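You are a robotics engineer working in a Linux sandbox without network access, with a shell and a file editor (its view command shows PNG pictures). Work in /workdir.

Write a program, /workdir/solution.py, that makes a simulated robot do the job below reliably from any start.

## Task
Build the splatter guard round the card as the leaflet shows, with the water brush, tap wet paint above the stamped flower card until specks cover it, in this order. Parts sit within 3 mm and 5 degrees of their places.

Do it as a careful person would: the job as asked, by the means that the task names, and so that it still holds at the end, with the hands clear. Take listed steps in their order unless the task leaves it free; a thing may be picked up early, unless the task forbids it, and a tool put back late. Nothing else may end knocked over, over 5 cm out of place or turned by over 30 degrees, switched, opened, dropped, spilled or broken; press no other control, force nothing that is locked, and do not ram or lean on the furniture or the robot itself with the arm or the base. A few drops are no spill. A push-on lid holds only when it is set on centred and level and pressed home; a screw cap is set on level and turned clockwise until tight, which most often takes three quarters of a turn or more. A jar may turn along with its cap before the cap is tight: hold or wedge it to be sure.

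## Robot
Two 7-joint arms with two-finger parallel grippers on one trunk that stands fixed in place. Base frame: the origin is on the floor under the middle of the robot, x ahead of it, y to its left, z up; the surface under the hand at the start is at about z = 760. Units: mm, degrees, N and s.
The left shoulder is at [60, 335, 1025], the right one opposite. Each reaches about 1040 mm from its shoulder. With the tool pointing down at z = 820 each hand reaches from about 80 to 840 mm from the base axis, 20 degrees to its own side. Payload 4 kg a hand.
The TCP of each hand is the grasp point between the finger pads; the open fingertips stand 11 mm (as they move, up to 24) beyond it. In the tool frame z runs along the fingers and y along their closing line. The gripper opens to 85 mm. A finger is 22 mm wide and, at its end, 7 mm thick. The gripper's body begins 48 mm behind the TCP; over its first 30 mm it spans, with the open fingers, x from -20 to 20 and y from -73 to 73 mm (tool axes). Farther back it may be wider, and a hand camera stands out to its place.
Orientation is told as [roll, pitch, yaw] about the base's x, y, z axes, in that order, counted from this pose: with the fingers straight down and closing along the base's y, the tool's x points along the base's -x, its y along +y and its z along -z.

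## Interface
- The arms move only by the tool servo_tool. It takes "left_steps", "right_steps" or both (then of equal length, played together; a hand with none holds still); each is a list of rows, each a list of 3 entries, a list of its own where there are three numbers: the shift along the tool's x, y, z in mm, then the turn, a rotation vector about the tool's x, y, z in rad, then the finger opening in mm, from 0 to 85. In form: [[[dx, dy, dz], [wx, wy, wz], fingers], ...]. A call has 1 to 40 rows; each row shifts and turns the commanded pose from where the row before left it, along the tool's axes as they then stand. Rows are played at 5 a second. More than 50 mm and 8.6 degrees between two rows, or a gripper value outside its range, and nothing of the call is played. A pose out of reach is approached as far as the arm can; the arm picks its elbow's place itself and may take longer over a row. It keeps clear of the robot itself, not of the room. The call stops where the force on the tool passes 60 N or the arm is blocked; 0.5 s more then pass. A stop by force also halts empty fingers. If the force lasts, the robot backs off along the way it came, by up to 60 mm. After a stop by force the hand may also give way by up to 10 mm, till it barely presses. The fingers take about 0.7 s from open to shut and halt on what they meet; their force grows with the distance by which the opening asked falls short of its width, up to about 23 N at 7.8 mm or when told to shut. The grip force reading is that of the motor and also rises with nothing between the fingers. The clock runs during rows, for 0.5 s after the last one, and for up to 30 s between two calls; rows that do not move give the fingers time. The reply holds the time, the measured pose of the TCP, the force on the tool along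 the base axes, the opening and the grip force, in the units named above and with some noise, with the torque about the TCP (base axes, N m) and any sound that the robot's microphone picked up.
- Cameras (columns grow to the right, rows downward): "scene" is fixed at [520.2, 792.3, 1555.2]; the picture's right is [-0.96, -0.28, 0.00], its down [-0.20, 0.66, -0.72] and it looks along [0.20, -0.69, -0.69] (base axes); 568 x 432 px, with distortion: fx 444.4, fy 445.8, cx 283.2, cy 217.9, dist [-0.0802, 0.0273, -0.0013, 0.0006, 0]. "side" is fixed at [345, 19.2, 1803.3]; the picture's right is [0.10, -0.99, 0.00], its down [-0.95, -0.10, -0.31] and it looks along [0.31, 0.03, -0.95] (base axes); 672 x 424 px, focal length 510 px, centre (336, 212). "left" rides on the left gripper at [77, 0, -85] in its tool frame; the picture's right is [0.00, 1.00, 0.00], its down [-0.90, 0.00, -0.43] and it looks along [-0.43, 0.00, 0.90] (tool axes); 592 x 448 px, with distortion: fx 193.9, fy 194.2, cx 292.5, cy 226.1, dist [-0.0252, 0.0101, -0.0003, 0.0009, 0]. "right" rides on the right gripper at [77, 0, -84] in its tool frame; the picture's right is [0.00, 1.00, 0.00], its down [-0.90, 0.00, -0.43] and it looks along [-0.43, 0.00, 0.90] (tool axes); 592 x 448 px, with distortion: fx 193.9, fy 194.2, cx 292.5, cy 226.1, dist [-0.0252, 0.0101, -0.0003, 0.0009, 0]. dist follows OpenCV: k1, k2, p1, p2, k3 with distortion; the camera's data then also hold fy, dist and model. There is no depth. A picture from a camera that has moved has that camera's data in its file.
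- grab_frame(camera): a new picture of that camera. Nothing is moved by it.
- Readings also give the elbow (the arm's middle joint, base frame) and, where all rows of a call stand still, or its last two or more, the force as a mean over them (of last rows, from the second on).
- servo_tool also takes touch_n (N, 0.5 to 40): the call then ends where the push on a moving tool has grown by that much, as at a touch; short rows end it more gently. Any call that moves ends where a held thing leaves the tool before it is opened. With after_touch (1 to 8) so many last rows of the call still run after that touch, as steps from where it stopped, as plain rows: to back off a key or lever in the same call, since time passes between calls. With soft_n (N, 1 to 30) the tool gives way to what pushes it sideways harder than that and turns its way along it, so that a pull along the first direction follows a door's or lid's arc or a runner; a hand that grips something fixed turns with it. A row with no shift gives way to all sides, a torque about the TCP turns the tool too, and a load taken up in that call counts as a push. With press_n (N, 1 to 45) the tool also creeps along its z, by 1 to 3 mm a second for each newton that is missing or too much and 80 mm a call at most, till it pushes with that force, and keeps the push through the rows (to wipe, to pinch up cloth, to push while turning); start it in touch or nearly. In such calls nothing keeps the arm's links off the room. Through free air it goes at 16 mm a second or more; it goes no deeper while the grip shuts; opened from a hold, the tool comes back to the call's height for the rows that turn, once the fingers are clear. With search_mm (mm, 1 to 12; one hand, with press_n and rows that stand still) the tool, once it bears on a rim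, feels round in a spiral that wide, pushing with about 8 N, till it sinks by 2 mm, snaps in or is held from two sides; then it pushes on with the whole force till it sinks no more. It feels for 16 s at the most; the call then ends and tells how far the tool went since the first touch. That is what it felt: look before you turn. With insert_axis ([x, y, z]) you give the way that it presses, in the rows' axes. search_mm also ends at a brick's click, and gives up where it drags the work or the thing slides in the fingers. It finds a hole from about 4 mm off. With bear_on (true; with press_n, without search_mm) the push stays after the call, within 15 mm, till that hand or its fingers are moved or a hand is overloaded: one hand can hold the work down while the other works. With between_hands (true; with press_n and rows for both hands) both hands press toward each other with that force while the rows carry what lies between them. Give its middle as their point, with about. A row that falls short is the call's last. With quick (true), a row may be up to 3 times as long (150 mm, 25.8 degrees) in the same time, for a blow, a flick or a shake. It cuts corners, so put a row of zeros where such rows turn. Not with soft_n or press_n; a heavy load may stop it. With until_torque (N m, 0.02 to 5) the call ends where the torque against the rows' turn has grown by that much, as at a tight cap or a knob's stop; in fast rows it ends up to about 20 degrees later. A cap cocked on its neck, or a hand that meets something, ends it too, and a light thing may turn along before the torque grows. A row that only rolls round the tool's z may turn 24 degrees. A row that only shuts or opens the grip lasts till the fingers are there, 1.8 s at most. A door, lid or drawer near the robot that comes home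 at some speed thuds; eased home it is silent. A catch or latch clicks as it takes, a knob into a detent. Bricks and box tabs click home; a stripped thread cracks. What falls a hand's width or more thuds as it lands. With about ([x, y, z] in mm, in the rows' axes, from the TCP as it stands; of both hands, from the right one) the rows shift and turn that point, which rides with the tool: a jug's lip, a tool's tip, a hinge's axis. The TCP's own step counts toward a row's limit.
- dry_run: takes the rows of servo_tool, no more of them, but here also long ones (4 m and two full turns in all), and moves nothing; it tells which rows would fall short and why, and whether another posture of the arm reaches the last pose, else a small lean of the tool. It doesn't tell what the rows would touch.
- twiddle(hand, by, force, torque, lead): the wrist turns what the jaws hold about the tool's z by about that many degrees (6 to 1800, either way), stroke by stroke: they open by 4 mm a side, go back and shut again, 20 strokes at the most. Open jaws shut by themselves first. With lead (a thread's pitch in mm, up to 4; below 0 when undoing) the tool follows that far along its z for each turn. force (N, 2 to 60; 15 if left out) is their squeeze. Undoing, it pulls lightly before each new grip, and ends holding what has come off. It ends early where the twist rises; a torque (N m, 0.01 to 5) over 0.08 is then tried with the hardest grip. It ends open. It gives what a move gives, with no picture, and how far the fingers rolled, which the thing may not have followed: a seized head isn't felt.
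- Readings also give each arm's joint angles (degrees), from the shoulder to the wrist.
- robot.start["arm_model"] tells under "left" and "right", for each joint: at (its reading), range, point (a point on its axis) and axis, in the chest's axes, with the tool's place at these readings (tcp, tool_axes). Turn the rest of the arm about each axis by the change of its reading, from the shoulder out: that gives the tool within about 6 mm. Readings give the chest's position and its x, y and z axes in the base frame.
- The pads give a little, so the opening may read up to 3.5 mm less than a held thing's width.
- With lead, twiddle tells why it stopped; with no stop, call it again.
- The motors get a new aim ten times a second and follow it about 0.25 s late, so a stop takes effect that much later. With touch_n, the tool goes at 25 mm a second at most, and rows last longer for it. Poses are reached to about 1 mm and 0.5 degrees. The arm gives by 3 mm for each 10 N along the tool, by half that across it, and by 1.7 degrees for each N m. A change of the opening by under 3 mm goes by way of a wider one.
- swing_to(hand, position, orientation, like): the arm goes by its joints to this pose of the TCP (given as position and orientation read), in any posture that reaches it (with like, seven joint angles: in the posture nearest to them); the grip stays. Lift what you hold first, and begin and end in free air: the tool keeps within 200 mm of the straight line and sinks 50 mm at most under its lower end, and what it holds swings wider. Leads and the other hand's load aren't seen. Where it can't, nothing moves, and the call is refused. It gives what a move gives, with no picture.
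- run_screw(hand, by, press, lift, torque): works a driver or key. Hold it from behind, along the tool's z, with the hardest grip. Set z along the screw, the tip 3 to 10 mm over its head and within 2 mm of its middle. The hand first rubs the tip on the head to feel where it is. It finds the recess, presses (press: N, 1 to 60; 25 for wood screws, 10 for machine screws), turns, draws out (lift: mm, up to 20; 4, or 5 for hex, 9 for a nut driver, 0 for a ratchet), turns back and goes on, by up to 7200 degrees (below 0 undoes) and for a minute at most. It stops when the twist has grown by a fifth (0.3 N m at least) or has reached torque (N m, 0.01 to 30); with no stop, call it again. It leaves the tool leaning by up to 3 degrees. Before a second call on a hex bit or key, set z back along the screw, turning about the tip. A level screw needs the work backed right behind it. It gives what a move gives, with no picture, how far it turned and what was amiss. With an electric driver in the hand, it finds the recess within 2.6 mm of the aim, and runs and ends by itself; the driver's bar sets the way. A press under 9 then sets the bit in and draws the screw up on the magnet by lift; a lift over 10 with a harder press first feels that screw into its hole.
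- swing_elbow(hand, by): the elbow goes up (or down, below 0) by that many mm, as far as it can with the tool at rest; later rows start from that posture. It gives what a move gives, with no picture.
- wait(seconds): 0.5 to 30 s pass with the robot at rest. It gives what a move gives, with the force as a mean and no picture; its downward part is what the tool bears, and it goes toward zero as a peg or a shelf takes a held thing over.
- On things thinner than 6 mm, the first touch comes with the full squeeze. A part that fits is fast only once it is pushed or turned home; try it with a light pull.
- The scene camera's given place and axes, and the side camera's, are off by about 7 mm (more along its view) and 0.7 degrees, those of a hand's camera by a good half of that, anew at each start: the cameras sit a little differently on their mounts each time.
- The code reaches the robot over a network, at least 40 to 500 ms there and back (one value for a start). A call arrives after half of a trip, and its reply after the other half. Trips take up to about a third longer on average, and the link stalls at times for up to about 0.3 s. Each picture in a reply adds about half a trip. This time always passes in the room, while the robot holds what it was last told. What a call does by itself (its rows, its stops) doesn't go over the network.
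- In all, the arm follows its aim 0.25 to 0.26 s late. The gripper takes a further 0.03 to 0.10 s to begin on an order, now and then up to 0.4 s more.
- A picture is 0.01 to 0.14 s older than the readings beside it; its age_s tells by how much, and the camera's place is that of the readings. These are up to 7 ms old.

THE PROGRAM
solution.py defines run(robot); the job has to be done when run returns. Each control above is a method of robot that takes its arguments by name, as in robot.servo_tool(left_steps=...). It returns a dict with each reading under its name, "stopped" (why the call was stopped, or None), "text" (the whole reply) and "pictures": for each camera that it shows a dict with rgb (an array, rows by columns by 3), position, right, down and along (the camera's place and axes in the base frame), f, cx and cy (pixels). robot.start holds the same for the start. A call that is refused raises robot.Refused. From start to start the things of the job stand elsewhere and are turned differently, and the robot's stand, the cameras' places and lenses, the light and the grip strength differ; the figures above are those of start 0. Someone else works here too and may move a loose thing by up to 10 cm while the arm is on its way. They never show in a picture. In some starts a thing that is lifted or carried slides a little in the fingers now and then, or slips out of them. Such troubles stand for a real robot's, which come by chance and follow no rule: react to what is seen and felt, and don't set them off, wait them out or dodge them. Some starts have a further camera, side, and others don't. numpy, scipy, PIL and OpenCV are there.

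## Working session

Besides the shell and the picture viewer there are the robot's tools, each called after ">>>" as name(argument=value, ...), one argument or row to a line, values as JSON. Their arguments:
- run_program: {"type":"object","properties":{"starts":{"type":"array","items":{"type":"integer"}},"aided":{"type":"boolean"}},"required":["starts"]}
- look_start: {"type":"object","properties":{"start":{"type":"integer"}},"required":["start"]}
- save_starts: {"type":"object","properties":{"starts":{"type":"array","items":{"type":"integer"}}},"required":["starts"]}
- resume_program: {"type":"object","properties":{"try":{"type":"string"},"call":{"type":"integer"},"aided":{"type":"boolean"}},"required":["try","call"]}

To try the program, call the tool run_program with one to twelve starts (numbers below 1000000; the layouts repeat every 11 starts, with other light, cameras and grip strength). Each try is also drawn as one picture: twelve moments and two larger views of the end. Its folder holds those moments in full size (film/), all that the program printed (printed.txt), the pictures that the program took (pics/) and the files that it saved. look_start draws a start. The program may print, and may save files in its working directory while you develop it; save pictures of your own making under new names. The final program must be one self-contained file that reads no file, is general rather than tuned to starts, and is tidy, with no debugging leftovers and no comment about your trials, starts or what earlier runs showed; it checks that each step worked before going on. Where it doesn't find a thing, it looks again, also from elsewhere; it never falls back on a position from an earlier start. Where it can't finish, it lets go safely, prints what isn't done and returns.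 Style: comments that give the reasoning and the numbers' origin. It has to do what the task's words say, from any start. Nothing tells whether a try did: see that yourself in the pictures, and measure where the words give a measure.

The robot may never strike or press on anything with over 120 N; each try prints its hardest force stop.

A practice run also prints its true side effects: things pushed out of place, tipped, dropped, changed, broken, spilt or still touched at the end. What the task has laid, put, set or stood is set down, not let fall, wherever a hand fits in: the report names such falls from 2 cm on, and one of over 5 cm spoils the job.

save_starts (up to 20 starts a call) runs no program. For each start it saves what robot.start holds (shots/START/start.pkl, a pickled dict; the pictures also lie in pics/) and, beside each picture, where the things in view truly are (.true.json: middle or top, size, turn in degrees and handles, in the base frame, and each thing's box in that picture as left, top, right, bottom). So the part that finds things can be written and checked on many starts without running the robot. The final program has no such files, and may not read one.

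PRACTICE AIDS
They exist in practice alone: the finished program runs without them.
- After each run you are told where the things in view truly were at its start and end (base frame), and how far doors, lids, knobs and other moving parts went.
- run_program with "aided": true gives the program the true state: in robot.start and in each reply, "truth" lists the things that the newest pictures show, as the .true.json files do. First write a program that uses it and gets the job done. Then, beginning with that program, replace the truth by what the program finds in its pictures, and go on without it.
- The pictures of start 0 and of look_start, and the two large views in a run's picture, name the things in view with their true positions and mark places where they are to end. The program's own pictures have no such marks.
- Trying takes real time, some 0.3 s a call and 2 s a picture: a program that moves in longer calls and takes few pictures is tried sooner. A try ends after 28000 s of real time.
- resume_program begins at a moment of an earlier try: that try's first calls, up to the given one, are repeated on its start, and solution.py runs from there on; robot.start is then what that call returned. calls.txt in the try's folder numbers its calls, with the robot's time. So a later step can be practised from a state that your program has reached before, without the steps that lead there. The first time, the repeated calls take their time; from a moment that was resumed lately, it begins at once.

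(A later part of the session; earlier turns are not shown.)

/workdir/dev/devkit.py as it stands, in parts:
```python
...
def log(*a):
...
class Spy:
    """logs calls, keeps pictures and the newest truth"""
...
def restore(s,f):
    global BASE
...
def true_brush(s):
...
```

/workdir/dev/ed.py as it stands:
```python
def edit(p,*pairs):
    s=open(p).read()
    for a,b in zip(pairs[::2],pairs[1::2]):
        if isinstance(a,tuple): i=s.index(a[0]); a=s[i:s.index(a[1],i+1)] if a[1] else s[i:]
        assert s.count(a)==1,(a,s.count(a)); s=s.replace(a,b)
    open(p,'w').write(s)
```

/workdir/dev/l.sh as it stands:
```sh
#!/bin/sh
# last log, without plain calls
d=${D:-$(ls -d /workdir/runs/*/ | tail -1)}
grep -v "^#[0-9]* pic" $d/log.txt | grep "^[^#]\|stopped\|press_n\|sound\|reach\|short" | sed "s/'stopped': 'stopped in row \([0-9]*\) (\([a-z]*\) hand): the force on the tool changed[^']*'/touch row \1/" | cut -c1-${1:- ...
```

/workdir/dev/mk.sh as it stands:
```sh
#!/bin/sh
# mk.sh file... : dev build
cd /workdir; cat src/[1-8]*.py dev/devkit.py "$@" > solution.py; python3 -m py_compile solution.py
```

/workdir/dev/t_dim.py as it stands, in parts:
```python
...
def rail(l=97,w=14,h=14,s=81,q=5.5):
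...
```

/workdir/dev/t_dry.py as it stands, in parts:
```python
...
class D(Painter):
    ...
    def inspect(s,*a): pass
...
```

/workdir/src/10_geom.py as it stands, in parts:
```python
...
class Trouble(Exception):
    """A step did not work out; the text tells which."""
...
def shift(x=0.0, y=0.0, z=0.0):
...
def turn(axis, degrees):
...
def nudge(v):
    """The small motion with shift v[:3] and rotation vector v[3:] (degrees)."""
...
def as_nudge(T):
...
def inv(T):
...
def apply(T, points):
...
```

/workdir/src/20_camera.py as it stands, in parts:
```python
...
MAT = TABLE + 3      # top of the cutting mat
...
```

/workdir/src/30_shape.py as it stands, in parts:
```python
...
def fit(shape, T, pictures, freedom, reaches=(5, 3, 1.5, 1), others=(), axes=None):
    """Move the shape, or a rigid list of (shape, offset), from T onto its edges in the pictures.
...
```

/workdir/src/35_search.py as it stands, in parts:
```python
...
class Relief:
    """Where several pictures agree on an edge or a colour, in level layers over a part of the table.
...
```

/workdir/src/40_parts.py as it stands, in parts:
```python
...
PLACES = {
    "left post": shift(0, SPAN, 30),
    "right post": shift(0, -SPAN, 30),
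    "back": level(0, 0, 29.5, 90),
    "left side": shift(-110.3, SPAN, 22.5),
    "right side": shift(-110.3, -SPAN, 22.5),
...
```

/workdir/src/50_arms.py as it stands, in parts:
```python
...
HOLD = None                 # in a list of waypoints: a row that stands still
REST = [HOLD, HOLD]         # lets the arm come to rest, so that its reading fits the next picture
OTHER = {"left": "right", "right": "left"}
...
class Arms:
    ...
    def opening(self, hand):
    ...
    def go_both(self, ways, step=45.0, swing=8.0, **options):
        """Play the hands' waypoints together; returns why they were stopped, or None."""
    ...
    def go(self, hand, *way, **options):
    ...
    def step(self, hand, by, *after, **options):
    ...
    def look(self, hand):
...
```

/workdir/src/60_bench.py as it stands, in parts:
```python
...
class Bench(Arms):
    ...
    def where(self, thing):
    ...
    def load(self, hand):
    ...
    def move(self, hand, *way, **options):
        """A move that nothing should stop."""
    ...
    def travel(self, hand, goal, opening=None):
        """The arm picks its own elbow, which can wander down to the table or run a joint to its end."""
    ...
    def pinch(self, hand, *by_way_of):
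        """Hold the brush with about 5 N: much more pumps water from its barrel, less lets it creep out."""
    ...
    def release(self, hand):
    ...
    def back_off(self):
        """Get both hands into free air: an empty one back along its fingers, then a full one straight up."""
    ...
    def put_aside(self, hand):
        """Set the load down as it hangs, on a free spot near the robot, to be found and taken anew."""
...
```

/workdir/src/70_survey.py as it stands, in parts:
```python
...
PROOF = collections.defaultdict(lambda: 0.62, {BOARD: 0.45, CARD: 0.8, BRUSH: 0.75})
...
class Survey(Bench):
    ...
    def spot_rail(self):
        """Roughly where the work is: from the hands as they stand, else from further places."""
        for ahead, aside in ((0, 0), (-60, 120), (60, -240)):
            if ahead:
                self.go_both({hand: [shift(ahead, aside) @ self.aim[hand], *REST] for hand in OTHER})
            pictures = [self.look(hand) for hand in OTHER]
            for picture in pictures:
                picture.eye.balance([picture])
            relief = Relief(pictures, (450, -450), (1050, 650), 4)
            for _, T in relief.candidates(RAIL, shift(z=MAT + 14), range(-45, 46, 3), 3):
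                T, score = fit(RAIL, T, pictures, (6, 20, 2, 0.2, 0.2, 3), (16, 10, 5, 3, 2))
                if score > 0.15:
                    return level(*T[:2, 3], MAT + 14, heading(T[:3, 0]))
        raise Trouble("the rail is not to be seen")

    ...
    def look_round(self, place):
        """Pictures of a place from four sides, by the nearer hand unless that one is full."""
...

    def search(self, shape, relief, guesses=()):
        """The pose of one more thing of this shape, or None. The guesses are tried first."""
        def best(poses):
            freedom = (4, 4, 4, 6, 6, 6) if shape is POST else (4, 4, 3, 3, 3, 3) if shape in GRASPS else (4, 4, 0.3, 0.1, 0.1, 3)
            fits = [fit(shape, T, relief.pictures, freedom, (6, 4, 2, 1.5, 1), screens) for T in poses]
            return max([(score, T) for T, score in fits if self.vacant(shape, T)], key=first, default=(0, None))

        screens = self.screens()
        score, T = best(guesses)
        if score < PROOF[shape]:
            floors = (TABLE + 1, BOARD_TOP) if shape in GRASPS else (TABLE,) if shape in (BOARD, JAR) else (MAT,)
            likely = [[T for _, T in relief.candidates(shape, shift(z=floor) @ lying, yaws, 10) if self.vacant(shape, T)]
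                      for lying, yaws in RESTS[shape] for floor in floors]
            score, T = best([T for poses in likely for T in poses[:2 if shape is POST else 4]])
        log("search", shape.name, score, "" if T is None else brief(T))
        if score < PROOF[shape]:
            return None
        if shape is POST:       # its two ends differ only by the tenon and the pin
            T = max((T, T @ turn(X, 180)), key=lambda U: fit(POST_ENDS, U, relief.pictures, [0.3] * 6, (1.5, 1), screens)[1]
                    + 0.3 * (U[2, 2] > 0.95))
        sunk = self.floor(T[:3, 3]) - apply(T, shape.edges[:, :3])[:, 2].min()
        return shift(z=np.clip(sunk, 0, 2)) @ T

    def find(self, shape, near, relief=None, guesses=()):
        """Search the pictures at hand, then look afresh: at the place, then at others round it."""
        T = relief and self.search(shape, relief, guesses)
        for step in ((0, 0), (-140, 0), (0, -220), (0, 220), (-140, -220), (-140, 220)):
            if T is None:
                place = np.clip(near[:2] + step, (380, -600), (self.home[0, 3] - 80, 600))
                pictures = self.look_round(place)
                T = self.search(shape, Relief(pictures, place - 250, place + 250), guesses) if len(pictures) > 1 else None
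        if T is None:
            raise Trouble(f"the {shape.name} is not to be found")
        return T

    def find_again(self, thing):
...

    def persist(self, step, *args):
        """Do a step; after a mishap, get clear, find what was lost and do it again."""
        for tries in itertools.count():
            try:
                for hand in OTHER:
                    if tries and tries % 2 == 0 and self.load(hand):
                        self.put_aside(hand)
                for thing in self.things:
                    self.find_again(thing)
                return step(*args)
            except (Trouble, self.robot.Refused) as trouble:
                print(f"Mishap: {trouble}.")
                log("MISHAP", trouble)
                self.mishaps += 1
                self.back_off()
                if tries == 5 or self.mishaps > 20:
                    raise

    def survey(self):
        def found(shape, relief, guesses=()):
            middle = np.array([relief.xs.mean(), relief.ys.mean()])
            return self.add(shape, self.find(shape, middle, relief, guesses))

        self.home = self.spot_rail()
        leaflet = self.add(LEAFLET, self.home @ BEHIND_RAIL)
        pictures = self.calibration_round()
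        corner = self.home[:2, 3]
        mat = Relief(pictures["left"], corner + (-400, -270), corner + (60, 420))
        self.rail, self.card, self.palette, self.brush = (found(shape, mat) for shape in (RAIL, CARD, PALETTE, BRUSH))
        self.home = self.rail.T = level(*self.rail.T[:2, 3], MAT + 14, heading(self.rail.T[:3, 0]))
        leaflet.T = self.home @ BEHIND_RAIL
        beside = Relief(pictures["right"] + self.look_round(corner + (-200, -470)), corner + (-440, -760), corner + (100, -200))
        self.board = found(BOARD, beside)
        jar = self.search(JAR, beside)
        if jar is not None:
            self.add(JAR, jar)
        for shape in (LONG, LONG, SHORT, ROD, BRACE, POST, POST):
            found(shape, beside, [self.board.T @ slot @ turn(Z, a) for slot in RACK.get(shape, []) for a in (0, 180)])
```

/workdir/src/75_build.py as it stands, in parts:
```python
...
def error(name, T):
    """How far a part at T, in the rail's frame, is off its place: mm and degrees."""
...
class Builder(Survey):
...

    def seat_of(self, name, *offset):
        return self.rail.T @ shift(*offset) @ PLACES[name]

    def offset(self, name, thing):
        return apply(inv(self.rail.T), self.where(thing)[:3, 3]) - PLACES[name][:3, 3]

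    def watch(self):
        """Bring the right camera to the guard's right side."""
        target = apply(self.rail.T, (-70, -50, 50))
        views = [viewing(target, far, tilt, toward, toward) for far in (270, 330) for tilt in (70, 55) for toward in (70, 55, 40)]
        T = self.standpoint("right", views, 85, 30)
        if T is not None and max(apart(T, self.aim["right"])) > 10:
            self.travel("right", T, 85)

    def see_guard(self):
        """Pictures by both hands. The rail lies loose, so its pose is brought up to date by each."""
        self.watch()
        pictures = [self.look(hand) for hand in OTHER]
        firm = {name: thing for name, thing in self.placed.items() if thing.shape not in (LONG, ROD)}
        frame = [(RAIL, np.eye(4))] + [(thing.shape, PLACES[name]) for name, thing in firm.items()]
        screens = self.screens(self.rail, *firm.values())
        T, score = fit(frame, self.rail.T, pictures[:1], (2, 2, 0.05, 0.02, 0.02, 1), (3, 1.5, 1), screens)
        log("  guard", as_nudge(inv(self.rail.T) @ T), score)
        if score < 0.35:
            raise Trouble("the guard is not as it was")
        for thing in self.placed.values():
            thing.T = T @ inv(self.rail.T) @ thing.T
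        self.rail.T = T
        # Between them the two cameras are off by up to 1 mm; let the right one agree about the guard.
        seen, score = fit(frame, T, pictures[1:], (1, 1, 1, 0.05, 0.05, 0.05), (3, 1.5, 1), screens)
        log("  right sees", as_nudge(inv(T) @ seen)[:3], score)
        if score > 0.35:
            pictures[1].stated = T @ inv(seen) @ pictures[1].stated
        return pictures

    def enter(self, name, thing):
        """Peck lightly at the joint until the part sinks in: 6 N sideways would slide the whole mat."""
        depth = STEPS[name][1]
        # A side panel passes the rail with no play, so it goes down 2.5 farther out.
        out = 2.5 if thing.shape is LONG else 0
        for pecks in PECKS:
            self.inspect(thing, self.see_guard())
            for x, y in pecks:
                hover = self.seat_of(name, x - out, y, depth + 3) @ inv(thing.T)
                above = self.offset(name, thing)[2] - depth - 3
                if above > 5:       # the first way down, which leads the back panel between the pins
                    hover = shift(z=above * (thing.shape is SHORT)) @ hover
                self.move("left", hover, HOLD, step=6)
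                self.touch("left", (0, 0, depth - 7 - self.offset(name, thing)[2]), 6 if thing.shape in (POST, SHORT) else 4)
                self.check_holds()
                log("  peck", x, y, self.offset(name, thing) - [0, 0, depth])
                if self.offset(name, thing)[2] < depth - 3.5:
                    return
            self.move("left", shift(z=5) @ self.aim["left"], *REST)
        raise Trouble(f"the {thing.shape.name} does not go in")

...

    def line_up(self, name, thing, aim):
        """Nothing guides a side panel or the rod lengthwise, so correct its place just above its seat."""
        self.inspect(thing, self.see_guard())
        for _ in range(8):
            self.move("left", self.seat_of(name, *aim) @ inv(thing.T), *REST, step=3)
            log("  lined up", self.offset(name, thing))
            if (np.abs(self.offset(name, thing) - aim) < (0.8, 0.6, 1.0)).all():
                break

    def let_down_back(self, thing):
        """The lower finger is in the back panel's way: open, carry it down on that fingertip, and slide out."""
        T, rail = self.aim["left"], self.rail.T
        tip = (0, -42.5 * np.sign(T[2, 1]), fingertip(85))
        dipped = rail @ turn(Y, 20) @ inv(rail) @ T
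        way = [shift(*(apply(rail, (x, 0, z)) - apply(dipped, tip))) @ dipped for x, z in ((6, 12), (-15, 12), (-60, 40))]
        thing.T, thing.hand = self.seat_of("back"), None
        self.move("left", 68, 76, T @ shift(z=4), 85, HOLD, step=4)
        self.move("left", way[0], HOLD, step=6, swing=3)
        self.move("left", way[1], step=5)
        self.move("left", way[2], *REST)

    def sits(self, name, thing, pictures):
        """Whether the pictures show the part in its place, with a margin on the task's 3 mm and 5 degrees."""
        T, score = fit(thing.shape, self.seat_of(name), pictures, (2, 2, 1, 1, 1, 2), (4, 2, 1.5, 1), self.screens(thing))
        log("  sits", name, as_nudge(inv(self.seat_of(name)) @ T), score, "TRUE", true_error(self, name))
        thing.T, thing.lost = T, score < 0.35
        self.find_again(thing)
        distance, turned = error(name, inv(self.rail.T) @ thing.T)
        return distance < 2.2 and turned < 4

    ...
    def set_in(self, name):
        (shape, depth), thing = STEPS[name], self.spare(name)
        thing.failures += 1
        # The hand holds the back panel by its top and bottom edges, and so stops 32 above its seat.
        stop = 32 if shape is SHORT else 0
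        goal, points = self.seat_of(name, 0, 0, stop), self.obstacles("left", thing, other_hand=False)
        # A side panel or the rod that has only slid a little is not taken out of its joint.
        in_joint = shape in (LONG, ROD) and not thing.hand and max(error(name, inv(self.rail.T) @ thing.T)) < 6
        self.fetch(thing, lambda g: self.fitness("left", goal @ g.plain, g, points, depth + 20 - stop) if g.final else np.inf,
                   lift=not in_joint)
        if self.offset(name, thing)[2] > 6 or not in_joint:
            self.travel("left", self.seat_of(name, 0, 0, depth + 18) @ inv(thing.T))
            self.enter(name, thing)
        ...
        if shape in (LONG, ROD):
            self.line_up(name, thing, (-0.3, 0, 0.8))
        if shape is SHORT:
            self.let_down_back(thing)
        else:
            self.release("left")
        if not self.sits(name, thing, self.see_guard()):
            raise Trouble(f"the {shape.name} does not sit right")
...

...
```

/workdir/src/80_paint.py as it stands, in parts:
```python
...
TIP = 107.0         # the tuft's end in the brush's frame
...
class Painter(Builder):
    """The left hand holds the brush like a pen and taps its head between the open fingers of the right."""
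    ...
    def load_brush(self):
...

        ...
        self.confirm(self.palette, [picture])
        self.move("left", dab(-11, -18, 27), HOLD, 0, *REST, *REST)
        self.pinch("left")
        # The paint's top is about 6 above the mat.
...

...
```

```bash
cd /workdir; dev/l.sh 330 | sed 's/rival.*array/rival/'
```

```text
===== top
SAVED top call 138
plan brace 6.05 [('[44.1 -0.  22.2] rpy[180. -15. 180.]', 31), ('[-29.9  -2.7   6.5] rpy[-153.1  -32.   -15.1]', 42)]
  refit brace [0.3  0.2  0.07 0.   0.   0.03] 1.0 rival([0.32, 0.2 , 0.17, 0.02, 0.02, 0.02]), 1.0)]
  refit brace [-0.13  0.12  0.12 -0.01  0.35 -0.08] 0.87 rival([-0.17,  0.19,  0.13,  0.03,  0.38, -0.13]), 0.89)]
  guard [ 0.08 -0.07 -0.    0.    0.    0.25] 0.42
  right sees [-0.39 -0.23 -0.72] 0.53
  refit brace [ 0.57  0.   -0.19  0.02  0.34 -0.22] 0.76 rival([ 0.76, -0.32, -0.99, -0.45,  0.97, -0.5 ]), 0.77)]
  peck 0 0 [-0.05  0.24 -6.61]
#162 t377.4  L4 [771.4, 257.6, 848.7] F[0.2, 0.1, 0.8] w25.6 {'touch_n': 5.0} {touch row 4} 
  down [ 0.38 -0.19 -0.3 ]
  guard [-0.18  0.4   0.   -0.    0.   -0.29] 0.47
  right sees [ 0.34 -0.43  0.23] 0.54
  sits top [-0.56 -0.68 -0.73 -0.84  0.1   0.22] 0.87 TRUE (array([-0.02, -1.  ,  0.  ]), -89.0, 0, [775.0, 229.0, 770.0])
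===== bar
SAVED bar call 165
plan rod 0.55 [('[15.4  0.  15.5] rpy[180. -40. 180.]', 26)]
  refit rod [ 0.83 -0.26 -0.02  0.   -0.01 -0.03] 0.88 rival([ 1.67, -0.25,  0.28,  0.  ,  0.01, -0.03]), 0.87)]
  guard [ 0.18 -0.42 -0.   -0.   -0.    0.27] 0.63
  right sees [-0.29  0.01 -0.18] 0.66
  refit rod [-1.   -0.08 -0.62 -0.   -0.14  0.02] 0.79 rival([-1.23, -0.11, -1.5 ,  0.  ,  0.35,  0.02]), 0.83)]
  peck 0 0 [ 1.41 -0.07 -6.69]
  down [ 0.87 -0.46  3.61]
  guard [ 0.18 -0.09 -0.    0.    0.   -0.47] 0.63
  right sees [ 0.06 -0.15  0.01] 0.65
  refit rod [ 0.24 -0.01  0.21 -0.   -0.03 -0.02] 0.82 rival([ 2.81, -0.06, -1.87,  0.  ,  2.92, -0.06]), 0.84)]
  lined up [-0.48  0.21  0.92]
  guard [ 0.11 -0.17 -0.   -0.   -0.    0.49] 0.66
  right sees [-0.4   0.23 -0.16] 0.67
  sits bar [ 2.04  0.33 -0.25  0.08  0.11 -0.55] 0.82 TRUE (array([-1.01,  1.16,  0.5 ]), -180.0, 90, [775.0, 229.0, 770.0])
  guard [-0.66 -0.33 -0.    0.   -0.   -0.12] 0.69
  right sees [0.4  0.2  0.27] 0.66
  sits left post [ 0.71  0.48  0.36 -0.15 -0.    0.28] 0.41 TRUE (array([ 0.4 ,  0.01, -0.5 ]), -89.0, 0, [775.0, 229.0, 770.0])
  sits right post [0.51 0.39 0.12 0.25 0.28 0.3 ] 0.67 TRUE (array([-0.4 , -0.01, -0.5 ]), 1.0, 0, [775.0, 229.0, 770.0])
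  sits back [ 0.    0.28 -0.05  0.03 -0.02 -0.23] 0.91 TRUE (array([-0.02, -1.  , -0.5 ]), 91.0, 0, [775.0, 229.0, 770.0])
  sits left side [ 0.97  1.07  0.22  0.4  -0.18 -0.12] 0.69 TRUE (array([-0.32, -0.06, -0.5 ]), 1.0, 0, [775.0, 229.0, 770.0])
  sits right side [-0.34  1.    0.6  -0.12  0.26 -0.51] 0.73 TRUE (array([-2.11, -0.05, -0.5 ]), 1.0, 0, [775.0, 229.0, 770.0])
  sits top [-0.07 -0.31 -0.38 -0.89 -0.04  0.07] 0.91 TRUE (array([-0.02, -1.  ,  0.  ]), -89.0, 0, [775.0, 229.0, 770.0])
  sits bar [ 0.69  0.14 -0.05  0.09 -0.38 -0.57] 0.73 TRUE (array([-1.01,  1.16,  0.5 ]), -180.0, 90, [775.0, 229.0, 770.0])
SAVED built call 190
plan brush 2.42 [('[52.   0.  19.4] rpy[180.   0. 180.]', 29), ('[-23.9   0.    0. ] rpy[90. 30. 90.]', 29)]
  refit brush [ 0.58 -0.07 -0.   -0.    0.    0.5 ] 0.8 rival([ 0.59, -0.07, -0.03, -0.  ,  0.01,  0.51]), 0.81)]
  pinch right 11.2 8.1
  pinch right 11.67 5.0
  refit brush [ 0.14  0.02 -0.51  0.    0.01  0.02] 0.74 rival([ 0.07,  0.21, -0.58,  0.01, -0.15,  0.1 ]), 0.75)]
  pinch left 11.2 8.0
  pinch left 11.65 5.5
===== load 0
SAVED load call 208
  refit palette [-0.35 -0.16 -0.04 -0.01  0.01 -0.73] 0.95 rival([-0.3 , -0.09, -0.22, -0.06,  0.05, -0.77]), 0.95)]
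MISHAP the brush left the left hand
search brush 0.72 [495.7 469.  773.2] rpy[-0.4 -3.1  2.2]
search brush 0.59 [493.6 467.3 768.5] rpy[ 0.1  5.5 -2.1]
search brush 0.42 [740.5 187.2 778.4] rpy[ 0.   2.1 79.4]
search brush 0.74 [486.9 468.6 772.2] rpy[-0.2 -5.8  3.1]
search brush 0.55 [207.2 331.9 765.7] rpy[  1.1   1.  -90.6]
search brush 0.67 [493.7 469.3 772.8] rpy[ 0.3 -3.7  1.9]
MISHAP the brush is not to be found
search brush 0.7 [495.6 469.1 772.9] rpy[-0.3 -2.9  2.7]
search brush 0.59 [493.4 467.4 768.7] rpy[ 0.   5.8 -2.3]
search brush 0.47 [741.  197.  778.3] rpy[-0.2  2.4 79.7]
search brush 0.72 [486.8 468.7 771.7] rpy[-0.1 -5.6  3. ]
search brush 0.54 [207.2 340.  765.7] rpy[  0.8   0.8 -90.5]
search brush 0.63 [494.1 469.6 773.7] rpy[ 0.5 -2.6  1.5]
MISHAP the brush is not to be found
search brush 0.67 [485.7 468.5 771.9] rpy[-0.3 -3.5  2.6]
search brush 0.57 [493.5 467.5 769. ] rpy[ 0.2  4.8 -1.9]
search brush 0.69 [486.1 468.7 771.9] rpy[ 0.1 -4.9  3.9]
search brush 0.7 [486.9 469.1 772.4] rpy[-0.8 -5.4  2.9]
search brush 0.54 [206.  340.5 764.2] rpy[  0.4   0.7 -90.4]
search brush 0.62 [485.9 469.8 775.4] rpy[-0.1  2.2  0.5]
MISHAP the brush is not to be found
search brush 0.7 [495.6 468.9 772.3] rpy[-0.3 -3.   2.6]
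search brush 0.53 [493.6 467.  769.7] rpy[ 0.1  0.7 -3.2]
search brush 0.44 [740.6 192.7 777.6] rpy[-0.2  0.8 80.8]
search brush 0.7 [487.  468.8 772.2] rpy[-0.  -5.4  3. ]
search brush 0.54 [207.  338.6 765.6] rpy[  1.2   0.6 -90.4]
search brush 0.67 [493.6 469.6 773.4] rpy[-0.5 -3.6  2.1]
MISHAP the brush is not to be found
search brush 0.65 [484.5 468.6 772.9] rpy[-0.1 -4.5  2.5]
search brush 0.48 [494.6 470.7 780.2] rpy[ 0.2  2.4 -3.4]
search brush 0.63 [486.2 467.1 773.3] rpy[-0.2 -4.   5. ]
search brush 0.7 [486.9 469.  772.2] rpy[-0.2 -5.6  3. ]
search brush 0.54 [206.5 345.7 764.8] rpy[  1.1   0.2 -90.1]
search brush 0.62 [494.2 469.5 774.2] rpy[-0.3 -1.4  1.1]
MISHAP the brush is not to be found
Traceback (most recent call last):
  File "solution.py", line 1982, in run
    j.build(); save(j,'built'); j.paint(); j.build()
                                ~~~~~~~^^
  File "solution.py", line 1905, in paint
    self.persist(self.spatter)
    ~~~~~~~~~~~~^^^^^^^^^^^^^^
  File "solution.py", line 1540, in persist
    self.find_again(thing)
    ~~~~~~~~~~~~~~~^^^^^^^
  File "solution.py", line 1530, in find_again
    thing.T, thing.lost = self.find(thing.shape, thing.T[:3, 3], guesses=[thing.T]), False
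                          ~~~~~~~~~^^^^^^^^^^^^^^^^^^^^^^^^^^^^^^^^^^^^^^^^^^^^^^^^
  File "solution.py", line 1525, in find
    raise Trouble(f"the {shape.name} is not to be found")
<run_path>.Trouble: the brush is not to be found
```

```bash
cd /workdir; grep -A14 "SAVED load" runs/054_start17/log.txt | cut -c1-200; sed -n '209,215p' runs/054_start17/calls.txt | cut -c1-250; python3 dev/pics.py 054 3 0 592 0 448 0.8 $(ls runs/054_start17/p2[012]*.pkl | sed 's/.*p//;s/kl//' >/dev/null; ls runs/054_start17/ | grep "^p2[012]" | sed 's/p//;s/.pkl//' | head -6)
```

```text
SAVED load call 208
#209 t479.2  L17 [515.6, 483.6, 924.1] F[0.6, 0.2, 0.3] w13.0 q[-22, 18, 12, 130, -97, 23, 122] e1424   
#210 pic left 
  refit palette [-0.35 -0.16 -0.04 -0.01  0.01 -0.73] 0.95 rival [(array([-0.3 , -0.09, -0.22, -0.06,  0.05, -0.77]), 0.95)]
#211 t482.7  L7 [514.5, 483.6, 891.2] F[0.3, -0.1, -0.9] w13.0   
#212 t484.2  L3 [514.5, 483.6, 891.1] F[0.1, 0.0, 0.7] w11.8   
MISHAP the brush left the left hand
#213 t490.5  L21 [514.0, 500.0, 907.8] F[0.2, -0.1, -1.2] w85.3 q[18, 46, 70, 93, -45, 73, -73] e1309   
#214 pic left 
#215 t495.0  L15 [546.3, 499.6, 907.6] F[0.0, 0.1, 0.1] w85.3 q[8, 41, 48, 85, -32, 68, 2] e1339   
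#216 pic left 
#217 t499.4  L15 [544.6, 467.9, 907.5] F[-0.7, 0.7, 0.0] w85.3 q[-1, 34, 24, 88, -16, 61, 76] e1370   
#218 pic left 
#219 t503.8  L15 [512.9, 468.4, 908.3] F[-0.2, -0.9, -0.6] w85.3 q[-16, 30, 1, 93, 0, 57, 154] e1388   
#220 pic left 
209 479.2 s servo_tool
210 479.5 s grab_frame
211 482.7 s servo_tool
212 484.2 s servo_tool
213 490.5 s servo_tool
214 490.9 s grab_frame
215 495.0 s servo_tool
```

View /workdir/view/a.png

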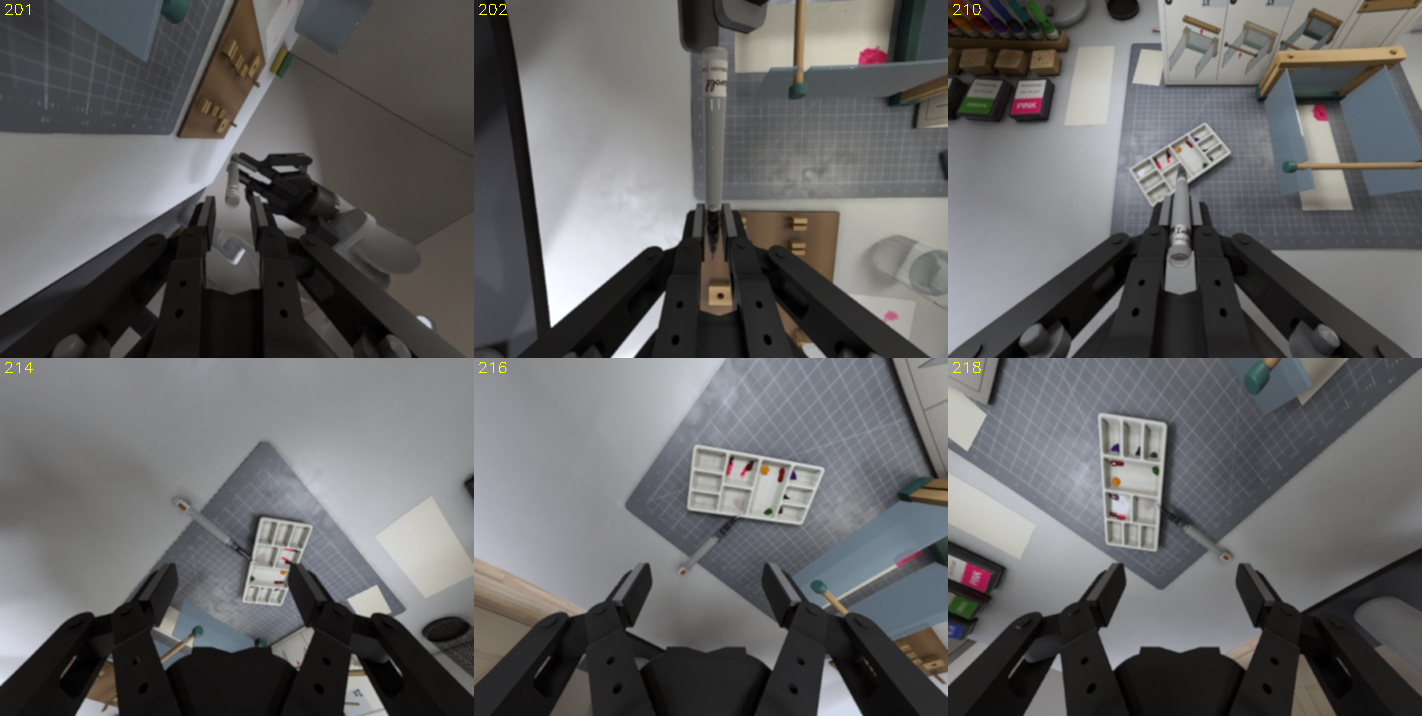

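```bash
cd /workdir; python3 - <<'E'
exec(open('dev/ed.py').read())
edit('src/80_paint.py','''HOLD, 0, *REST, *REST)
        self.pinch("left")''','''HOLD)
        self.pinch("left", 0, *REST, *REST)''')
edit('src/70_survey.py',
'def search(self, shape, relief, guesses=()):','def search(self, shape, relief, guesses=(), leniency=0.0):',
'''        if score < PROOF[shape]:
            return None''','''        if score < PROOF[shape] - leniency:
            return None''',
('        for step in ((0, 0), (-140, 0)','        if T is None:\n            raise'),
'''        for k, step in enumerate(((0, 0), (-140, 0), (0, -220), (0, 220), (-140, -220), (-140, 220), (-70, -440), (-70, 440), (0, 0))):
            if T is None:
                place = np.clip(near[:2] + step, (380, -600), (self.home[0, 3] - 80, 600))
                pictures = self.look_round(place)
                if len(pictures) > 1:       # a thing that has fallen among others may be partly hidden
                    T = self.search(shape, Relief(pictures, place - 250, place + 250), guesses, 0.07 + 0.01 * k)
''',
('    def persist(','    def survey('),'''    def persist(self, step, *args):
        """Do a step; after a mishap, get clear, find what was lost and do it again."""
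        for tries in itertools.count(1):
            for thing in self.things:
                self.find_again(thing)
            try:
                return step(*args)
            except (Trouble, self.robot.Refused) as trouble:
                print(f"Mishap: {trouble}.")
                log("MISHAP", trouble)
                self.mishaps += 1
                self.back_off()
                if tries == 6 or self.mishaps > 20:
                    raise
            for hand in OTHER:      # a second failure in a row may lie with the way that the thing is held
                if tries % 2 == 0 and self.load(hand):
                    with contextlib.suppress(Trouble):
                        self.put_aside(hand)

''')
edit('src/75_build.py',
('    def seat_of(','    def watch('),'''    def seat_of(self, name, *offset):
        return self.rail.T @ shift(*offset) @ PLACES[name]

    def offset(self, name, thing, frame=None):
        return apply(inv(self.rail.T if frame is None else frame), self.where(thing)[:3, 3]) - PLACES[name][:3, 3]

    def steady_frame(self):
        """One look gives the rail to 1 mm and half a degree; within that, its first pose counts as much."""
        most = np.array([1, 1, 1, 0.3, 0.3, 0.3])
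        return self.rail.T @ nudge(np.clip(as_nudge(inv(self.rail.T) @ self.home) / 2, -most, most))

''',
('        T, score = fit(frame, self.rail.T, pictures[:1]','        for thing in self.placed.values():'),
'''        for picture in pictures:
            T, score = fit(frame, self.rail.T, [picture], (2, 2, 0.05, 0.02, 0.02, 1), (3, 1.5, 1), screens)
            log("  guard", as_nudge(inv(self.home) @ T), score)
            if score > 0.35:
                break
        else:
            raise Trouble("the guard is not as it was")
''',
('    def line_up(','    def let_down_back('),'''    def line_up(self, name, thing):
        """Correct the part's place just above its seat; a post thereby draws back the loose rail, if it pushed it."""
        frame, height = self.steady_frame(), 0.8
        for _ in range(8):
            log("  lined up", self.offset(name, thing, frame))
            if (np.abs(self.offset(name, thing, frame) - height * Z) < (0.6, 0.6, 1.5)).all():
                break
            self.move("left", frame @ shift(z=height) @ PLACES[name] @ inv(thing.T), *REST, step=3)

''',
'error(name, inv(self.rail.T) @ thing.T)\n        return','error(name, inv(self.steady_frame()) @ thing.T)\n        return',
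'''            self.line_up(name, thing, (-0.3, 0, 0.8))
''','''            self.inspect(thing, self.see_guard())
''',
'''        else:
            self.release("left")''','''        else:
            self.line_up(name, thing)
            self.release("left")''')
E
cat > dev/main_c.py <<'E'
import traceback
def run(robot):
    j=Painter(Spy(robot)); restore(j,'/workdir/runs/054_start17/load_208.state')
    tip=apply(j.palette.T,(-11,-18,0)); j.travel('left',shift(*tip[:2],MAT+27)@turn(Y,50)@shift(-TIP)@inv(j.brush.T)); j.look('left')
    log(true_brush(j))
    def rep(w): log(w,j.opening('left'),j.last['left_finger_force'],true_brush(j))
    for i in range(5): j.go('left',0,*REST,*REST,11.65,*REST); rep('same call')
    j.go('left',0,*REST); rep('shut'); j.go('left',HOLD,11.65,*REST); rep('hold first')
    j.go('left',0,*REST); rep('shut'); j.go('left',11.65,*REST); rep('separate')
E
dev/mk.sh dev/main_c.py
```

```text
(no output)
```

>>> resume_program(
  try="054_start17",
  call=208,
  aided=true,
)

```text
start 17: the program ran to its end; ended at 501 s after 11 calls; force stops 0; side effects: none; picture: runs/055_start17/film.png
truly, at the start (base frame, mm): grooved post middle [547.0, -291.0, 801.0], turned -94.0 degrees; long guard panel middle [588.0, -38.0, 805.0], turned -1.0 degrees; grooved post middle [567.0, -150.0, 810.0], turned -134.0 degrees; long guard panel middle [587.0, -76.0, 805.0], turned -1.0 degrees; short guard panel middle [582.0, -114.0, 798.0], turned -1.0 degrees; wooden guard brace middle [580.0, -203.0, 774.0], turned -1.0 degrees; wooden tapping rod middle [580.0, -239.0, 786.0], turned -91.0 degrees; water brush middle [610.0, 66.0, 770.0], turned 90.0 degrees; stamped flower card middle [643.0, 228.0, 763.0], its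 own corners [[535.0, 272.0, 763.0], [536.0, 183.0, 763.0], [752.0, 185.0, 763.0], [751.0, 273.0, 763.0]], 100% lying open; water brush head middle [540.0, 66.0, 770.0], turned 90.0 degrees; sponge middle [745.0, -375.0, 776.0]; small project board middle [582.0, -138.0, 773.0], turned -91.0 degrees; paper towel middle [775.0, -230.0, 760.0], its own corners [[721.0, -169.0, 760.0], [710.0, -279.0, 760.0], [829.0, -291.0, 760.0], [840.0, -182.0, 760.0]], 100% lying open; water jug middle [890.0, -360.0, 832.0], turned -30.0 degrees; cutting mat middle [701.0, 300.0, 761.0], turned -90.0 degrees
truly, at the end (base frame, mm): grooved post middle [776.0, 149.0, 808.0], turned 1.0 degrees; long guard panel middle [663.0, 307.0, 799.0], turned 1.0 degrees; grooved post middle [774.0, 309.0, 808.0], turned -89.0 degrees; long guard panel middle [664.0, 147.0, 799.0], turned 1.0 degrees; short guard panel middle [774.0, 228.0, 806.0], turned 91.0 degrees; wooden guard brace middle [775.0, 228.0, 842.0], turned -89.0 degrees; wooden tapping rod middle [594.0, 227.0, 823.0], turned -180.0 degrees; water brush middle [454.0, 442.0, 769.0], turned -107.0 degrees; stamped flower card middle [643.0, 228.0, 763.0], its own corners [[535.0, 272.0, 763.0], [536.0, 183.0, 763.0], [752.0, 185.0, 763.0], [751.0, 273.0, 763.0]], 100% lying open; water brush head middle [521.0, 421.0, 770.0], turned -107.0 degrees; porcelain palette middle [620.0, 485.0, 771.0], turned -55.0 degrees; small project board middle [582.0, -138.0, 773.0], turned -91.0 degrees; cutting mat middle [701.0, 300.0, 761.0], turned -90.0 degrees; rinse jar middle [800.0, -100.0, 801.0], turned -90.0 degrees; paper offcut middle [856.0, 555.0, 763.0], its own corners [[810.0, 592.0, 763.0], [802.0, 532.0, 763.0], [901.0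, 519.0, 763.0], [909.0, 578.0, 763.0]], 100% lying open; green guard rail middle [775.0, 229.0, 770.0], turned -89.0 degrees
truly, parts that move: water brush tuft turns from 0 (shut) to 65 (open) degrees: 0 at the start, 0 to 0.1 on the way, 0.1 at the end
```

```bash
cd /workdir; dev/l.sh 330 | sed 's/rival.*array/rival/'
```

```text
(array([-1.4 ,  0.3 ,  1.03]), array([98.85, -1.16, -0.75]))
same call 12.1 0.0 (array([  30.96,  -41.69, -125.55]), array([ 92.34, -72.07, -50.59]))
same call 12.1 0.1 (array([  30.89,  -41.69, -125.49]), array([ 92.26, -72.07, -50.52]))
same call 12.1 0.1 (array([  30.89,  -41.69, -125.49]), array([ 92.26, -72.07, -50.52]))
same call 12.1 0.0 (array([  30.89,  -41.69, -125.49]), array([ 92.26, -72.07, -50.52]))
same call 12.1 0.0 (array([  30.89,  -41.69, -125.49]), array([ 92.26, -72.07, -50.52]))
shut 0.0 31.8 (array([  30.89,  -41.69, -125.49]), array([ 92.26, -72.07, -50.52]))
hold first 12.1 0.1 (array([  30.89,  -41.69, -125.49]), array([ 92.26, -72.07, -50.52]))
shut 0.0 31.9 (array([  30.89,  -41.69, -125.49]), array([ 92.26, -72.07, -50.52]))
separate 12.0 0.1 (array([  30.89,  -41.69, -125.49]), array([ 92.26, -72.07, -50.52]))
```

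```bash
cd /workdir; cat > dev/main_c.py <<'E'
import traceback
def run(robot):
    j=Painter(Spy(robot)); restore(j,'/workdir/runs/054_start17/load_208.state')
    j.travel('left',shift(560,400,930)@turn(Z,-35)@turn(Y,5)@turn(X,-90)@inv(j.brush.T)); j.look('left')
    log(true_brush(j))
    def seq(*w):
        j.go_both({h:[*w,*REST] for h in OTHER}); log(w,'L',j.opening('left'),j.last['left_finger_force'],'R',j.opening('right'),true_brush(j)[:1])
    for g in (8,9,10,10.5,11,11.2,11.4,11.65): seq(0,HOLD,HOLD,g)
    for g in (11,11.3,11.65): seq(0,HOLD,HOLD,4,HOLD,8,HOLD,g)
    for g in (11,11.3,11.65): seq(8,HOLD,HOLD,g)
    for g in (11,11.3,11.65,11.65): seq(15,HOLD,g)
    seq(0,HOLD,HOLD,9); seq(10); seq(11); seq(11.3)
E
dev/mk.sh dev/main_c.py
```

```text
(no output)
```

>>> resume_program(
  try="054_start17",
  call=208,
  aided=true,
)

```text
start 17: the program ran to its end; ended at 532 s after 24 calls; force stops 0; side effects: none; picture: runs/056_start17/film.png
truly, at the start (base frame, mm): grooved post middle [547.0, -291.0, 801.0], turned -94.0 degrees; long guard panel middle [588.0, -38.0, 805.0], turned -1.0 degrees; grooved post middle [567.0, -150.0, 810.0], turned -134.0 degrees; long guard panel middle [587.0, -76.0, 805.0], turned -1.0 degrees; short guard panel middle [582.0, -114.0, 798.0], turned -1.0 degrees; wooden guard brace middle [580.0, -203.0, 774.0], turned -1.0 degrees; wooden tapping rod middle [580.0, -239.0, 786.0], turned -91.0 degrees; water brush middle [610.0, 66.0, 770.0], turned 90.0 degrees; stamped flower card middle [643.0, 228.0, 763.0], its own corners [[535.0, 272.0, 763.0], [536.0, 183.0, 763.0], [752.0, 185.0, 763.0], [751.0, 273.0, 763.0]], 100% lying open; water brush head middle [540.0, 66.0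, 770.0], turned 90.0 degrees; sponge middle [745.0, -375.0, 776.0]; small project board middle [582.0, -138.0, 773.0], turned -91.0 degrees; paper towel middle [775.0, -230.0, 760.0], its own corners [[721.0, -169.0, 760.0], [710.0, -279.0, 760.0], [829.0, -291.0, 760.0], [840.0, -182.0, 760.0]], 100% lying open; water jug middle [890.0, -360.0, 832.0], turned -30.0 degrees; cutting mat middle [701.0, 300.0, 761.0], turned -90.0 degrees
truly, at the end (base frame, mm): grooved post middle [776.0, 149.0, 808.0], turned 1.0 degrees; long guard panel middle [663.0, 307.0, 799.0], turned 1.0 degrees; grooved post middle [774.0, 309.0, 808.0], turned -89.0 degrees; long guard panel middle [664.0, 147.0, 799.0], turned 1.0 degrees; short guard panel middle [774.0, 228.0, 806.0], turned 91.0 degrees; wooden guard brace middle [775.0, 228.0, 842.0], turned -89.0 degrees; wooden tapping rod middle [594.0, 227.0, 823.0], turned -180.0 degrees; water brush middle [555.0, 404.0, 770.0], turned -127.0 degrees; stamped flower card middle [643.0, 228.0, 763.0], its own corners [[535.0, 272.0, 763.0], [536.0, 183.0, 763.0], [752.0, 185.0, 763.0], [751.0, 273.0, 763.0]], 100% lying open; water brush head middle [611.0, 362.0, 770.0], turned -127.0 degrees; porcelain palette middle [620.0, 485.0, 771.0], turned -55.0 degrees; small project board middle [582.0, -138.0, 773.0], turned -91.0 degrees; cutting mat middle [701.0, 300.0, 761.0], turned -90.0 degrees; green guard rail middle [775.0, 229.0, 770.0], turned -89.0 degrees; rinse jar middle [800.0, -100.0, 801.0], turned -90.0 degrees; splatter guard leaflet middle [884.0, 310.0, 902.0], turned -90.0 degrees
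truly, parts that move: water brush tuft turns from 0 (shut) to 65 (open) degrees: 0 at the start, -0.1 to 0.3 on the way, 0.3 at the end
```

```bash
cd /workdir; dev/l.sh 330 | sed 's/rival.*array/rival/'
```

```text
(array([-1.83, -0.28,  0.52]), array([99.49, -0.94, -0.88]))
(0, None, None, 8) L 13.2 20.8 R 8.0 (array([-1.86, -0.32,  0.74]),)
(0, None, None, 9) L 13.2 17.4 R 10.0 (array([-1.74, -0.43,  1.08]),)
(0, None, None, 10) L 13.2 10.1 R 10.0 (array([-1.75, -0.53,  1.08]),)
(0, None, None, 10.5) L 13.2 10.4 R 11.0 (array([-1.6 ,  0.42,  0.99]),)
(0, None, None, 11) L 13.2 6.9 R 11.0 (array([-1.61,  0.32,  0.99]),)
(0, None, None, 11.2) L 13.2 7.0 R 11.0 (array([-1.57,  0.22,  0.91]),)
(0, None, None, 11.4) L 13.2 5.9 R 11.0 (array([-0.19, -0.05,  0.62]),)
(0, None, None, 11.65) L 13.2 4.4 R 12.0 (array([ 1.33, -0.28,  0.35]),)
(0, None, None, 4, None, 8, None, 11) L 13.2 9.2 R 10.5 (array([ 1.32, -0.38,  0.35]),)
(0, None, None, 4, None, 8, None, 11.3) L 13.2 5.7 R 10.5 (array([1.46, 0.46, 0.27]),)
(0, None, None, 4, None, 8, None, 11.65) L 13.2 5.3 R 11.9 (array([ 6.48, -0.16,  0.01]),)
(8, None, None, 11) L 13.2 5.5 R 10.6 (array([ 6.53, -0.26, -0.07]),)
(8, None, None, 11.3) L 13.2 6.1 R 11.6 (array([6.38, 0.16, 0.53]),)
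(8, None, None, 11.65) L 13.2 4.8 R 11.6 (array([11.48,  0.34,  0.28]),)
(15, None, 11) L 13.2 7.5 R 10.3 (array([24.58, -0.16,  0.74]),)
(15, None, 11.3) L 13.2 6.2 R 11.3 (array([26.68,  0.1 , -0.35]),)
(15, None, 11.65) L 13.2 5.1 R 11.3 (array([28.93, -0.2 , -0.11]),)
(15, None, 11.65) L 11.5 0.1 R 11.3 (array([  8.  , 161.24,   0.68]),)
(0, None, None, 9) L 10.0 0.0 R 9.9 (array([  7.95, 161.24,   0.79]),)
(10,) L 10.0 0.0 R 9.9 (array([  7.95, 161.24,   0.79]),)
(11,) L 11.0 0.1 R 10.5 (array([  8.  , 161.24,   0.68]),)
(11.3,) L 11.0 0.0 R 10.5 (array([  8.  , 161.24,   0.71]),)
```

```bash
cd /workdir; python3 - <<'E'
import re
t0=None
for l in open('runs/056_start17/log.txt'):
    m=re.match(r'#\d+ t([\d.]+)\s+L(\d+)',l)
    if m: t=float(m[1]); d=None if t0 is None else round(t-t0-.2*int(m[2]),1); t0=t
    elif l[0]=='(' and ' L ' in l: print(d,l.split(' L ')[0],end='; ')
E
cat > dev/main_c.py <<'E'
import traceback
def run(robot):
    j=Painter(Spy(robot)); restore(j,'/workdir/runs/054_start17/load_208.state')
    tip=apply(j.palette.T,(-11,-18,0)); j.travel('left',shift(*tip[:2],MAT+27)@turn(Y,50)@shift(-TIP)@inv(j.brush.T)); j.look('left')
    log([t for t in j.robot.truth if 'tuft' in t['name'] or t['name']=='water brush'])
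    def seq(*w):
        t=j.last['t']; j.go('left',*w,*REST); log(w,'L',j.opening('left'),j.last['left_finger_force'],true_brush(j)[:1],j.last['t']-t)
    for g in (10.6,10.8,11,11.1,11.2,11.3,11.4,11.5):
        for i in range(4):
            if j.last['left_finger_force']>1: seq(0,HOLD,g)
E
dev/mk.sh dev/main_c.py
```

```text
2.0 (0, None, None, 8); 1.3 (0, None, None, 9); 1.2 (0, None, None, 10); 1.3 (0, None, None, 10.5); 1.2 (0, None, None, 11); 1.4 (0, None, None, 11.2); 1.4 (0, None, None, 11.4); 2.0 (0, None, None, 11.65); 1.3 (0, None, None, 4, None, 8, None, 11); 1.6 (0, None, None, 4, None, 8, None, 11.3); 1.1 (0, None, None, 4, None, 8, None, 11.65); 1.0 (8, None, None, 11); 1.3 (8, None, None, 11.3); 1.7 (8, None, None, 11.65); 1.0 (15, None, 11); 1.5 (15, None, 11.3); 1.5 (15, None, 11.65); 0.9 (15, None, 11.65); 1.3 (0, None, None, 9); 0.8 (10,); 0.8 (11,); 0.9 (11.3,); 
```

>>> resume_program(
  try="054_start17",
  call=208,
  aided=true,
)

```text
start 17: the program ran to its end; ended at 532 s after 27 calls; force stops 0; side effects: none; picture: runs/057_start17/film.png
truly, at the start (base frame, mm): grooved post middle [547.0, -291.0, 801.0], turned -94.0 degrees; long guard panel middle [588.0, -38.0, 805.0], turned -1.0 degrees; grooved post middle [567.0, -150.0, 810.0], turned -134.0 degrees; long guard panel middle [587.0, -76.0, 805.0], turned -1.0 degrees; short guard panel middle [582.0, -114.0, 798.0], turned -1.0 degrees; wooden guard brace middle [580.0, -203.0, 774.0], turned -1.0 degrees; wooden tapping rod middle [580.0, -239.0, 786.0], turned -91.0 degrees; water brush middle [610.0, 66.0, 770.0], turned 90.0 degrees; stamped flower card middle [643.0, 228.0, 763.0], its own corners [[535.0, 272.0, 763.0], [536.0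, 183.0, 763.0], [752.0, 185.0, 763.0], [751.0, 273.0, 763.0]], 100% lying open; water brush head middle [540.0, 66.0, 770.0], turned 90.0 degrees; sponge middle [745.0, -375.0, 776.0]; small project board middle [582.0, -138.0, 773.0], turned -91.0 degrees; paper towel middle [775.0, -230.0, 760.0], its own corners [[721.0, -169.0, 760.0], [710.0, -279.0, 760.0], [829.0, -291.0, 760.0], [840.0, -182.0, 760.0]], 100% lying open; water jug middle [890.0, -360.0, 832.0], turned -30.0 degrees; cutting mat middle [701.0, 300.0, 761.0], turned -90.0 degrees
truly, at the end (base frame, mm): grooved post middle [776.0, 149.0, 808.0], turned 1.0 degrees; long guard panel middle [663.0, 307.0, 799.0], turned 1.0 degrees; grooved post middle [774.0, 309.0, 808.0], turned -89.0 degrees; long guard panel middle [664.0, 147.0, 799.0], turned 1.0 degrees; short guard panel middle [774.0, 228.0, 806.0], turned 91.0 degrees; wooden guard brace middle [775.0, 228.0, 842.0], turned -89.0 degrees; wooden tapping rod middle [594.0, 227.0, 823.0], turned -180.0 degrees; water brush middle [474.0, 469.0, 770.0], turned 83.0 degrees; stamped flower card middle [643.0, 228.0, 763.0], its own corners [[535.0, 272.0, 763.0], [536.0, 183.0, 763.0], [752.0, 185.0, 763.0], [751.0, 273.0, 763.0]], 100% lying open; water brush head middle [543.0, 461.0, 770.0], turned 83.0 degrees; porcelain palette middle [620.0, 485.0, 771.0], turned -55.0 degrees; small project board middle [582.0, -138.0, 773.0], turned -91.0 degrees; cutting mat middle [701.0, 300.0, 761.0], turned -90.0 degrees; rinse jar middle [800.0, -100.0, 801.0], turned -90.0 degrees; paper offcut middle [856.0, 555.0, 763.0], its own corners [[810.0, 592.0, 763.0], [802.0, 532.0, 763.0], [901.0, 519.0, 763.0], [909.0, 578.0, 763.0]], 100%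 lying open; green guard rail middle [775.0, 229.0, 770.0], turned -89.0 degrees
truly, parts that move: water brush tuft turns from 0 (shut) to 65 (open) degrees: 0 at the start, -0.3 to 0.1 on the way, -0.3 at the end
```

```bash
cd /workdir; dev/l.sh 900 | sed 's/rival.*array/rival/'
```

```text
[{'name': 'water brush', 'centre': [530.0, 484.0, 875.0], 'size': [13.0, 13.0, 103.0], 'yaw': 138.0, 'tilt': 141, 'foot_top_z': [830.0, 921.0]}, {'name': 'water brush tuft', 'centre': [593.0, 483.0, 797.0], 'moves': 'turns', 'axis': [0.44, 0.82, 0.36], 'pivot': [590.0, 483.0, 802.0], 'now': 0.1, 'shut_open': [0.0, 65.0]}]
(0, None, 10.6) L 13.2 10.1 (array([-1.39,  0.3 ,  0.89]),) 2.5
(0, None, 10.6) L 13.2 10.1 (array([-1.46,  0.3 ,  0.96]),) 2.1
(0, None, 10.6) L 13.2 10.4 (array([-1.6 ,  0.3 ,  0.94]),) 2.1
(0, None, 10.6) L 13.2 10.3 (array([-1.68,  0.3 ,  1.01]),) 2.0
(0, None, 10.8) L 13.2 6.5 (array([-1.68,  0.3 ,  1.01]),) 2.1
(0, None, 10.8) L 13.2 7.4 (array([-1.76,  0.3 ,  1.07]),) 2.0
(0, None, 10.8) L 13.2 6.8 (array([-1.9 ,  0.22,  1.1 ]),) 2.1
(0, None, 10.8) L 13.2 6.8 (array([-1.89,  0.2 ,  0.96]),) 2.1
(0, None, 11) L 13.2 6.9 (array([-1.89,  0.2 ,  0.96]),) 2.0
(0, None, 11) L 13.2 6.8 (array([-1.96,  0.2 ,  1.02]),) 2.1
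(0, None, 11) L 13.2 7.7 (array([-1.75,  0.12,  0.97]),) 2.0
(0, None, 11) L 13.2 7.2 (array([-1.81,  0.12,  0.89]),) 2.1
(0, None, 11.1) L 13.2 6.9 (array([-1.89,  0.12,  0.96]),) 2.1
(0, None, 11.1) L 13.2 7.1 (array([-1.96,  0.09,  1.02]),) 2.0
(0, None, 11.1) L 13.2 7.3 (array([-2.03,  0.09,  0.94]),) 2.1
(0, None, 11.1) L 13.2 6.9 (array([-2.09, -0.01,  0.87]),) 2.0
(0, None, 11.2) L 13.2 6.6 (array([-2.09, -0.11,  0.87]),) 2.1
(0, None, 11.2) L 13.2 6.8 (array([-1.95, -0.01,  0.92]),) 2.1
(0, None, 11.2) L 13.2 6.4 (array([-2.09, -0.01,  0.9 ]),) 2.0
(0, None, 11.2) L 13.2 7.1 (array([-1.95,  0.09,  0.92]),) 2.1
(0, None, 11.3) L 13.2 7.3 (array([-1.95, -0.01,  0.92]),) 2.0
(0, None, 11.3) L 13.2 6.5 (array([-2.09,  0.09,  0.9 ]),) 2.1
(0, None, 11.3) L 13.2 7.5 (array([-1.87, -0.02,  0.85]),) 2.1
(0, None, 11.3) L 13.2 7.0 (array([-1.87, -0.02,  0.85]),) 2.0
(0, None, 11.4) L 11.0 0.1 (array([  42.91,  -15.25, -109.42]),) 2.1
```

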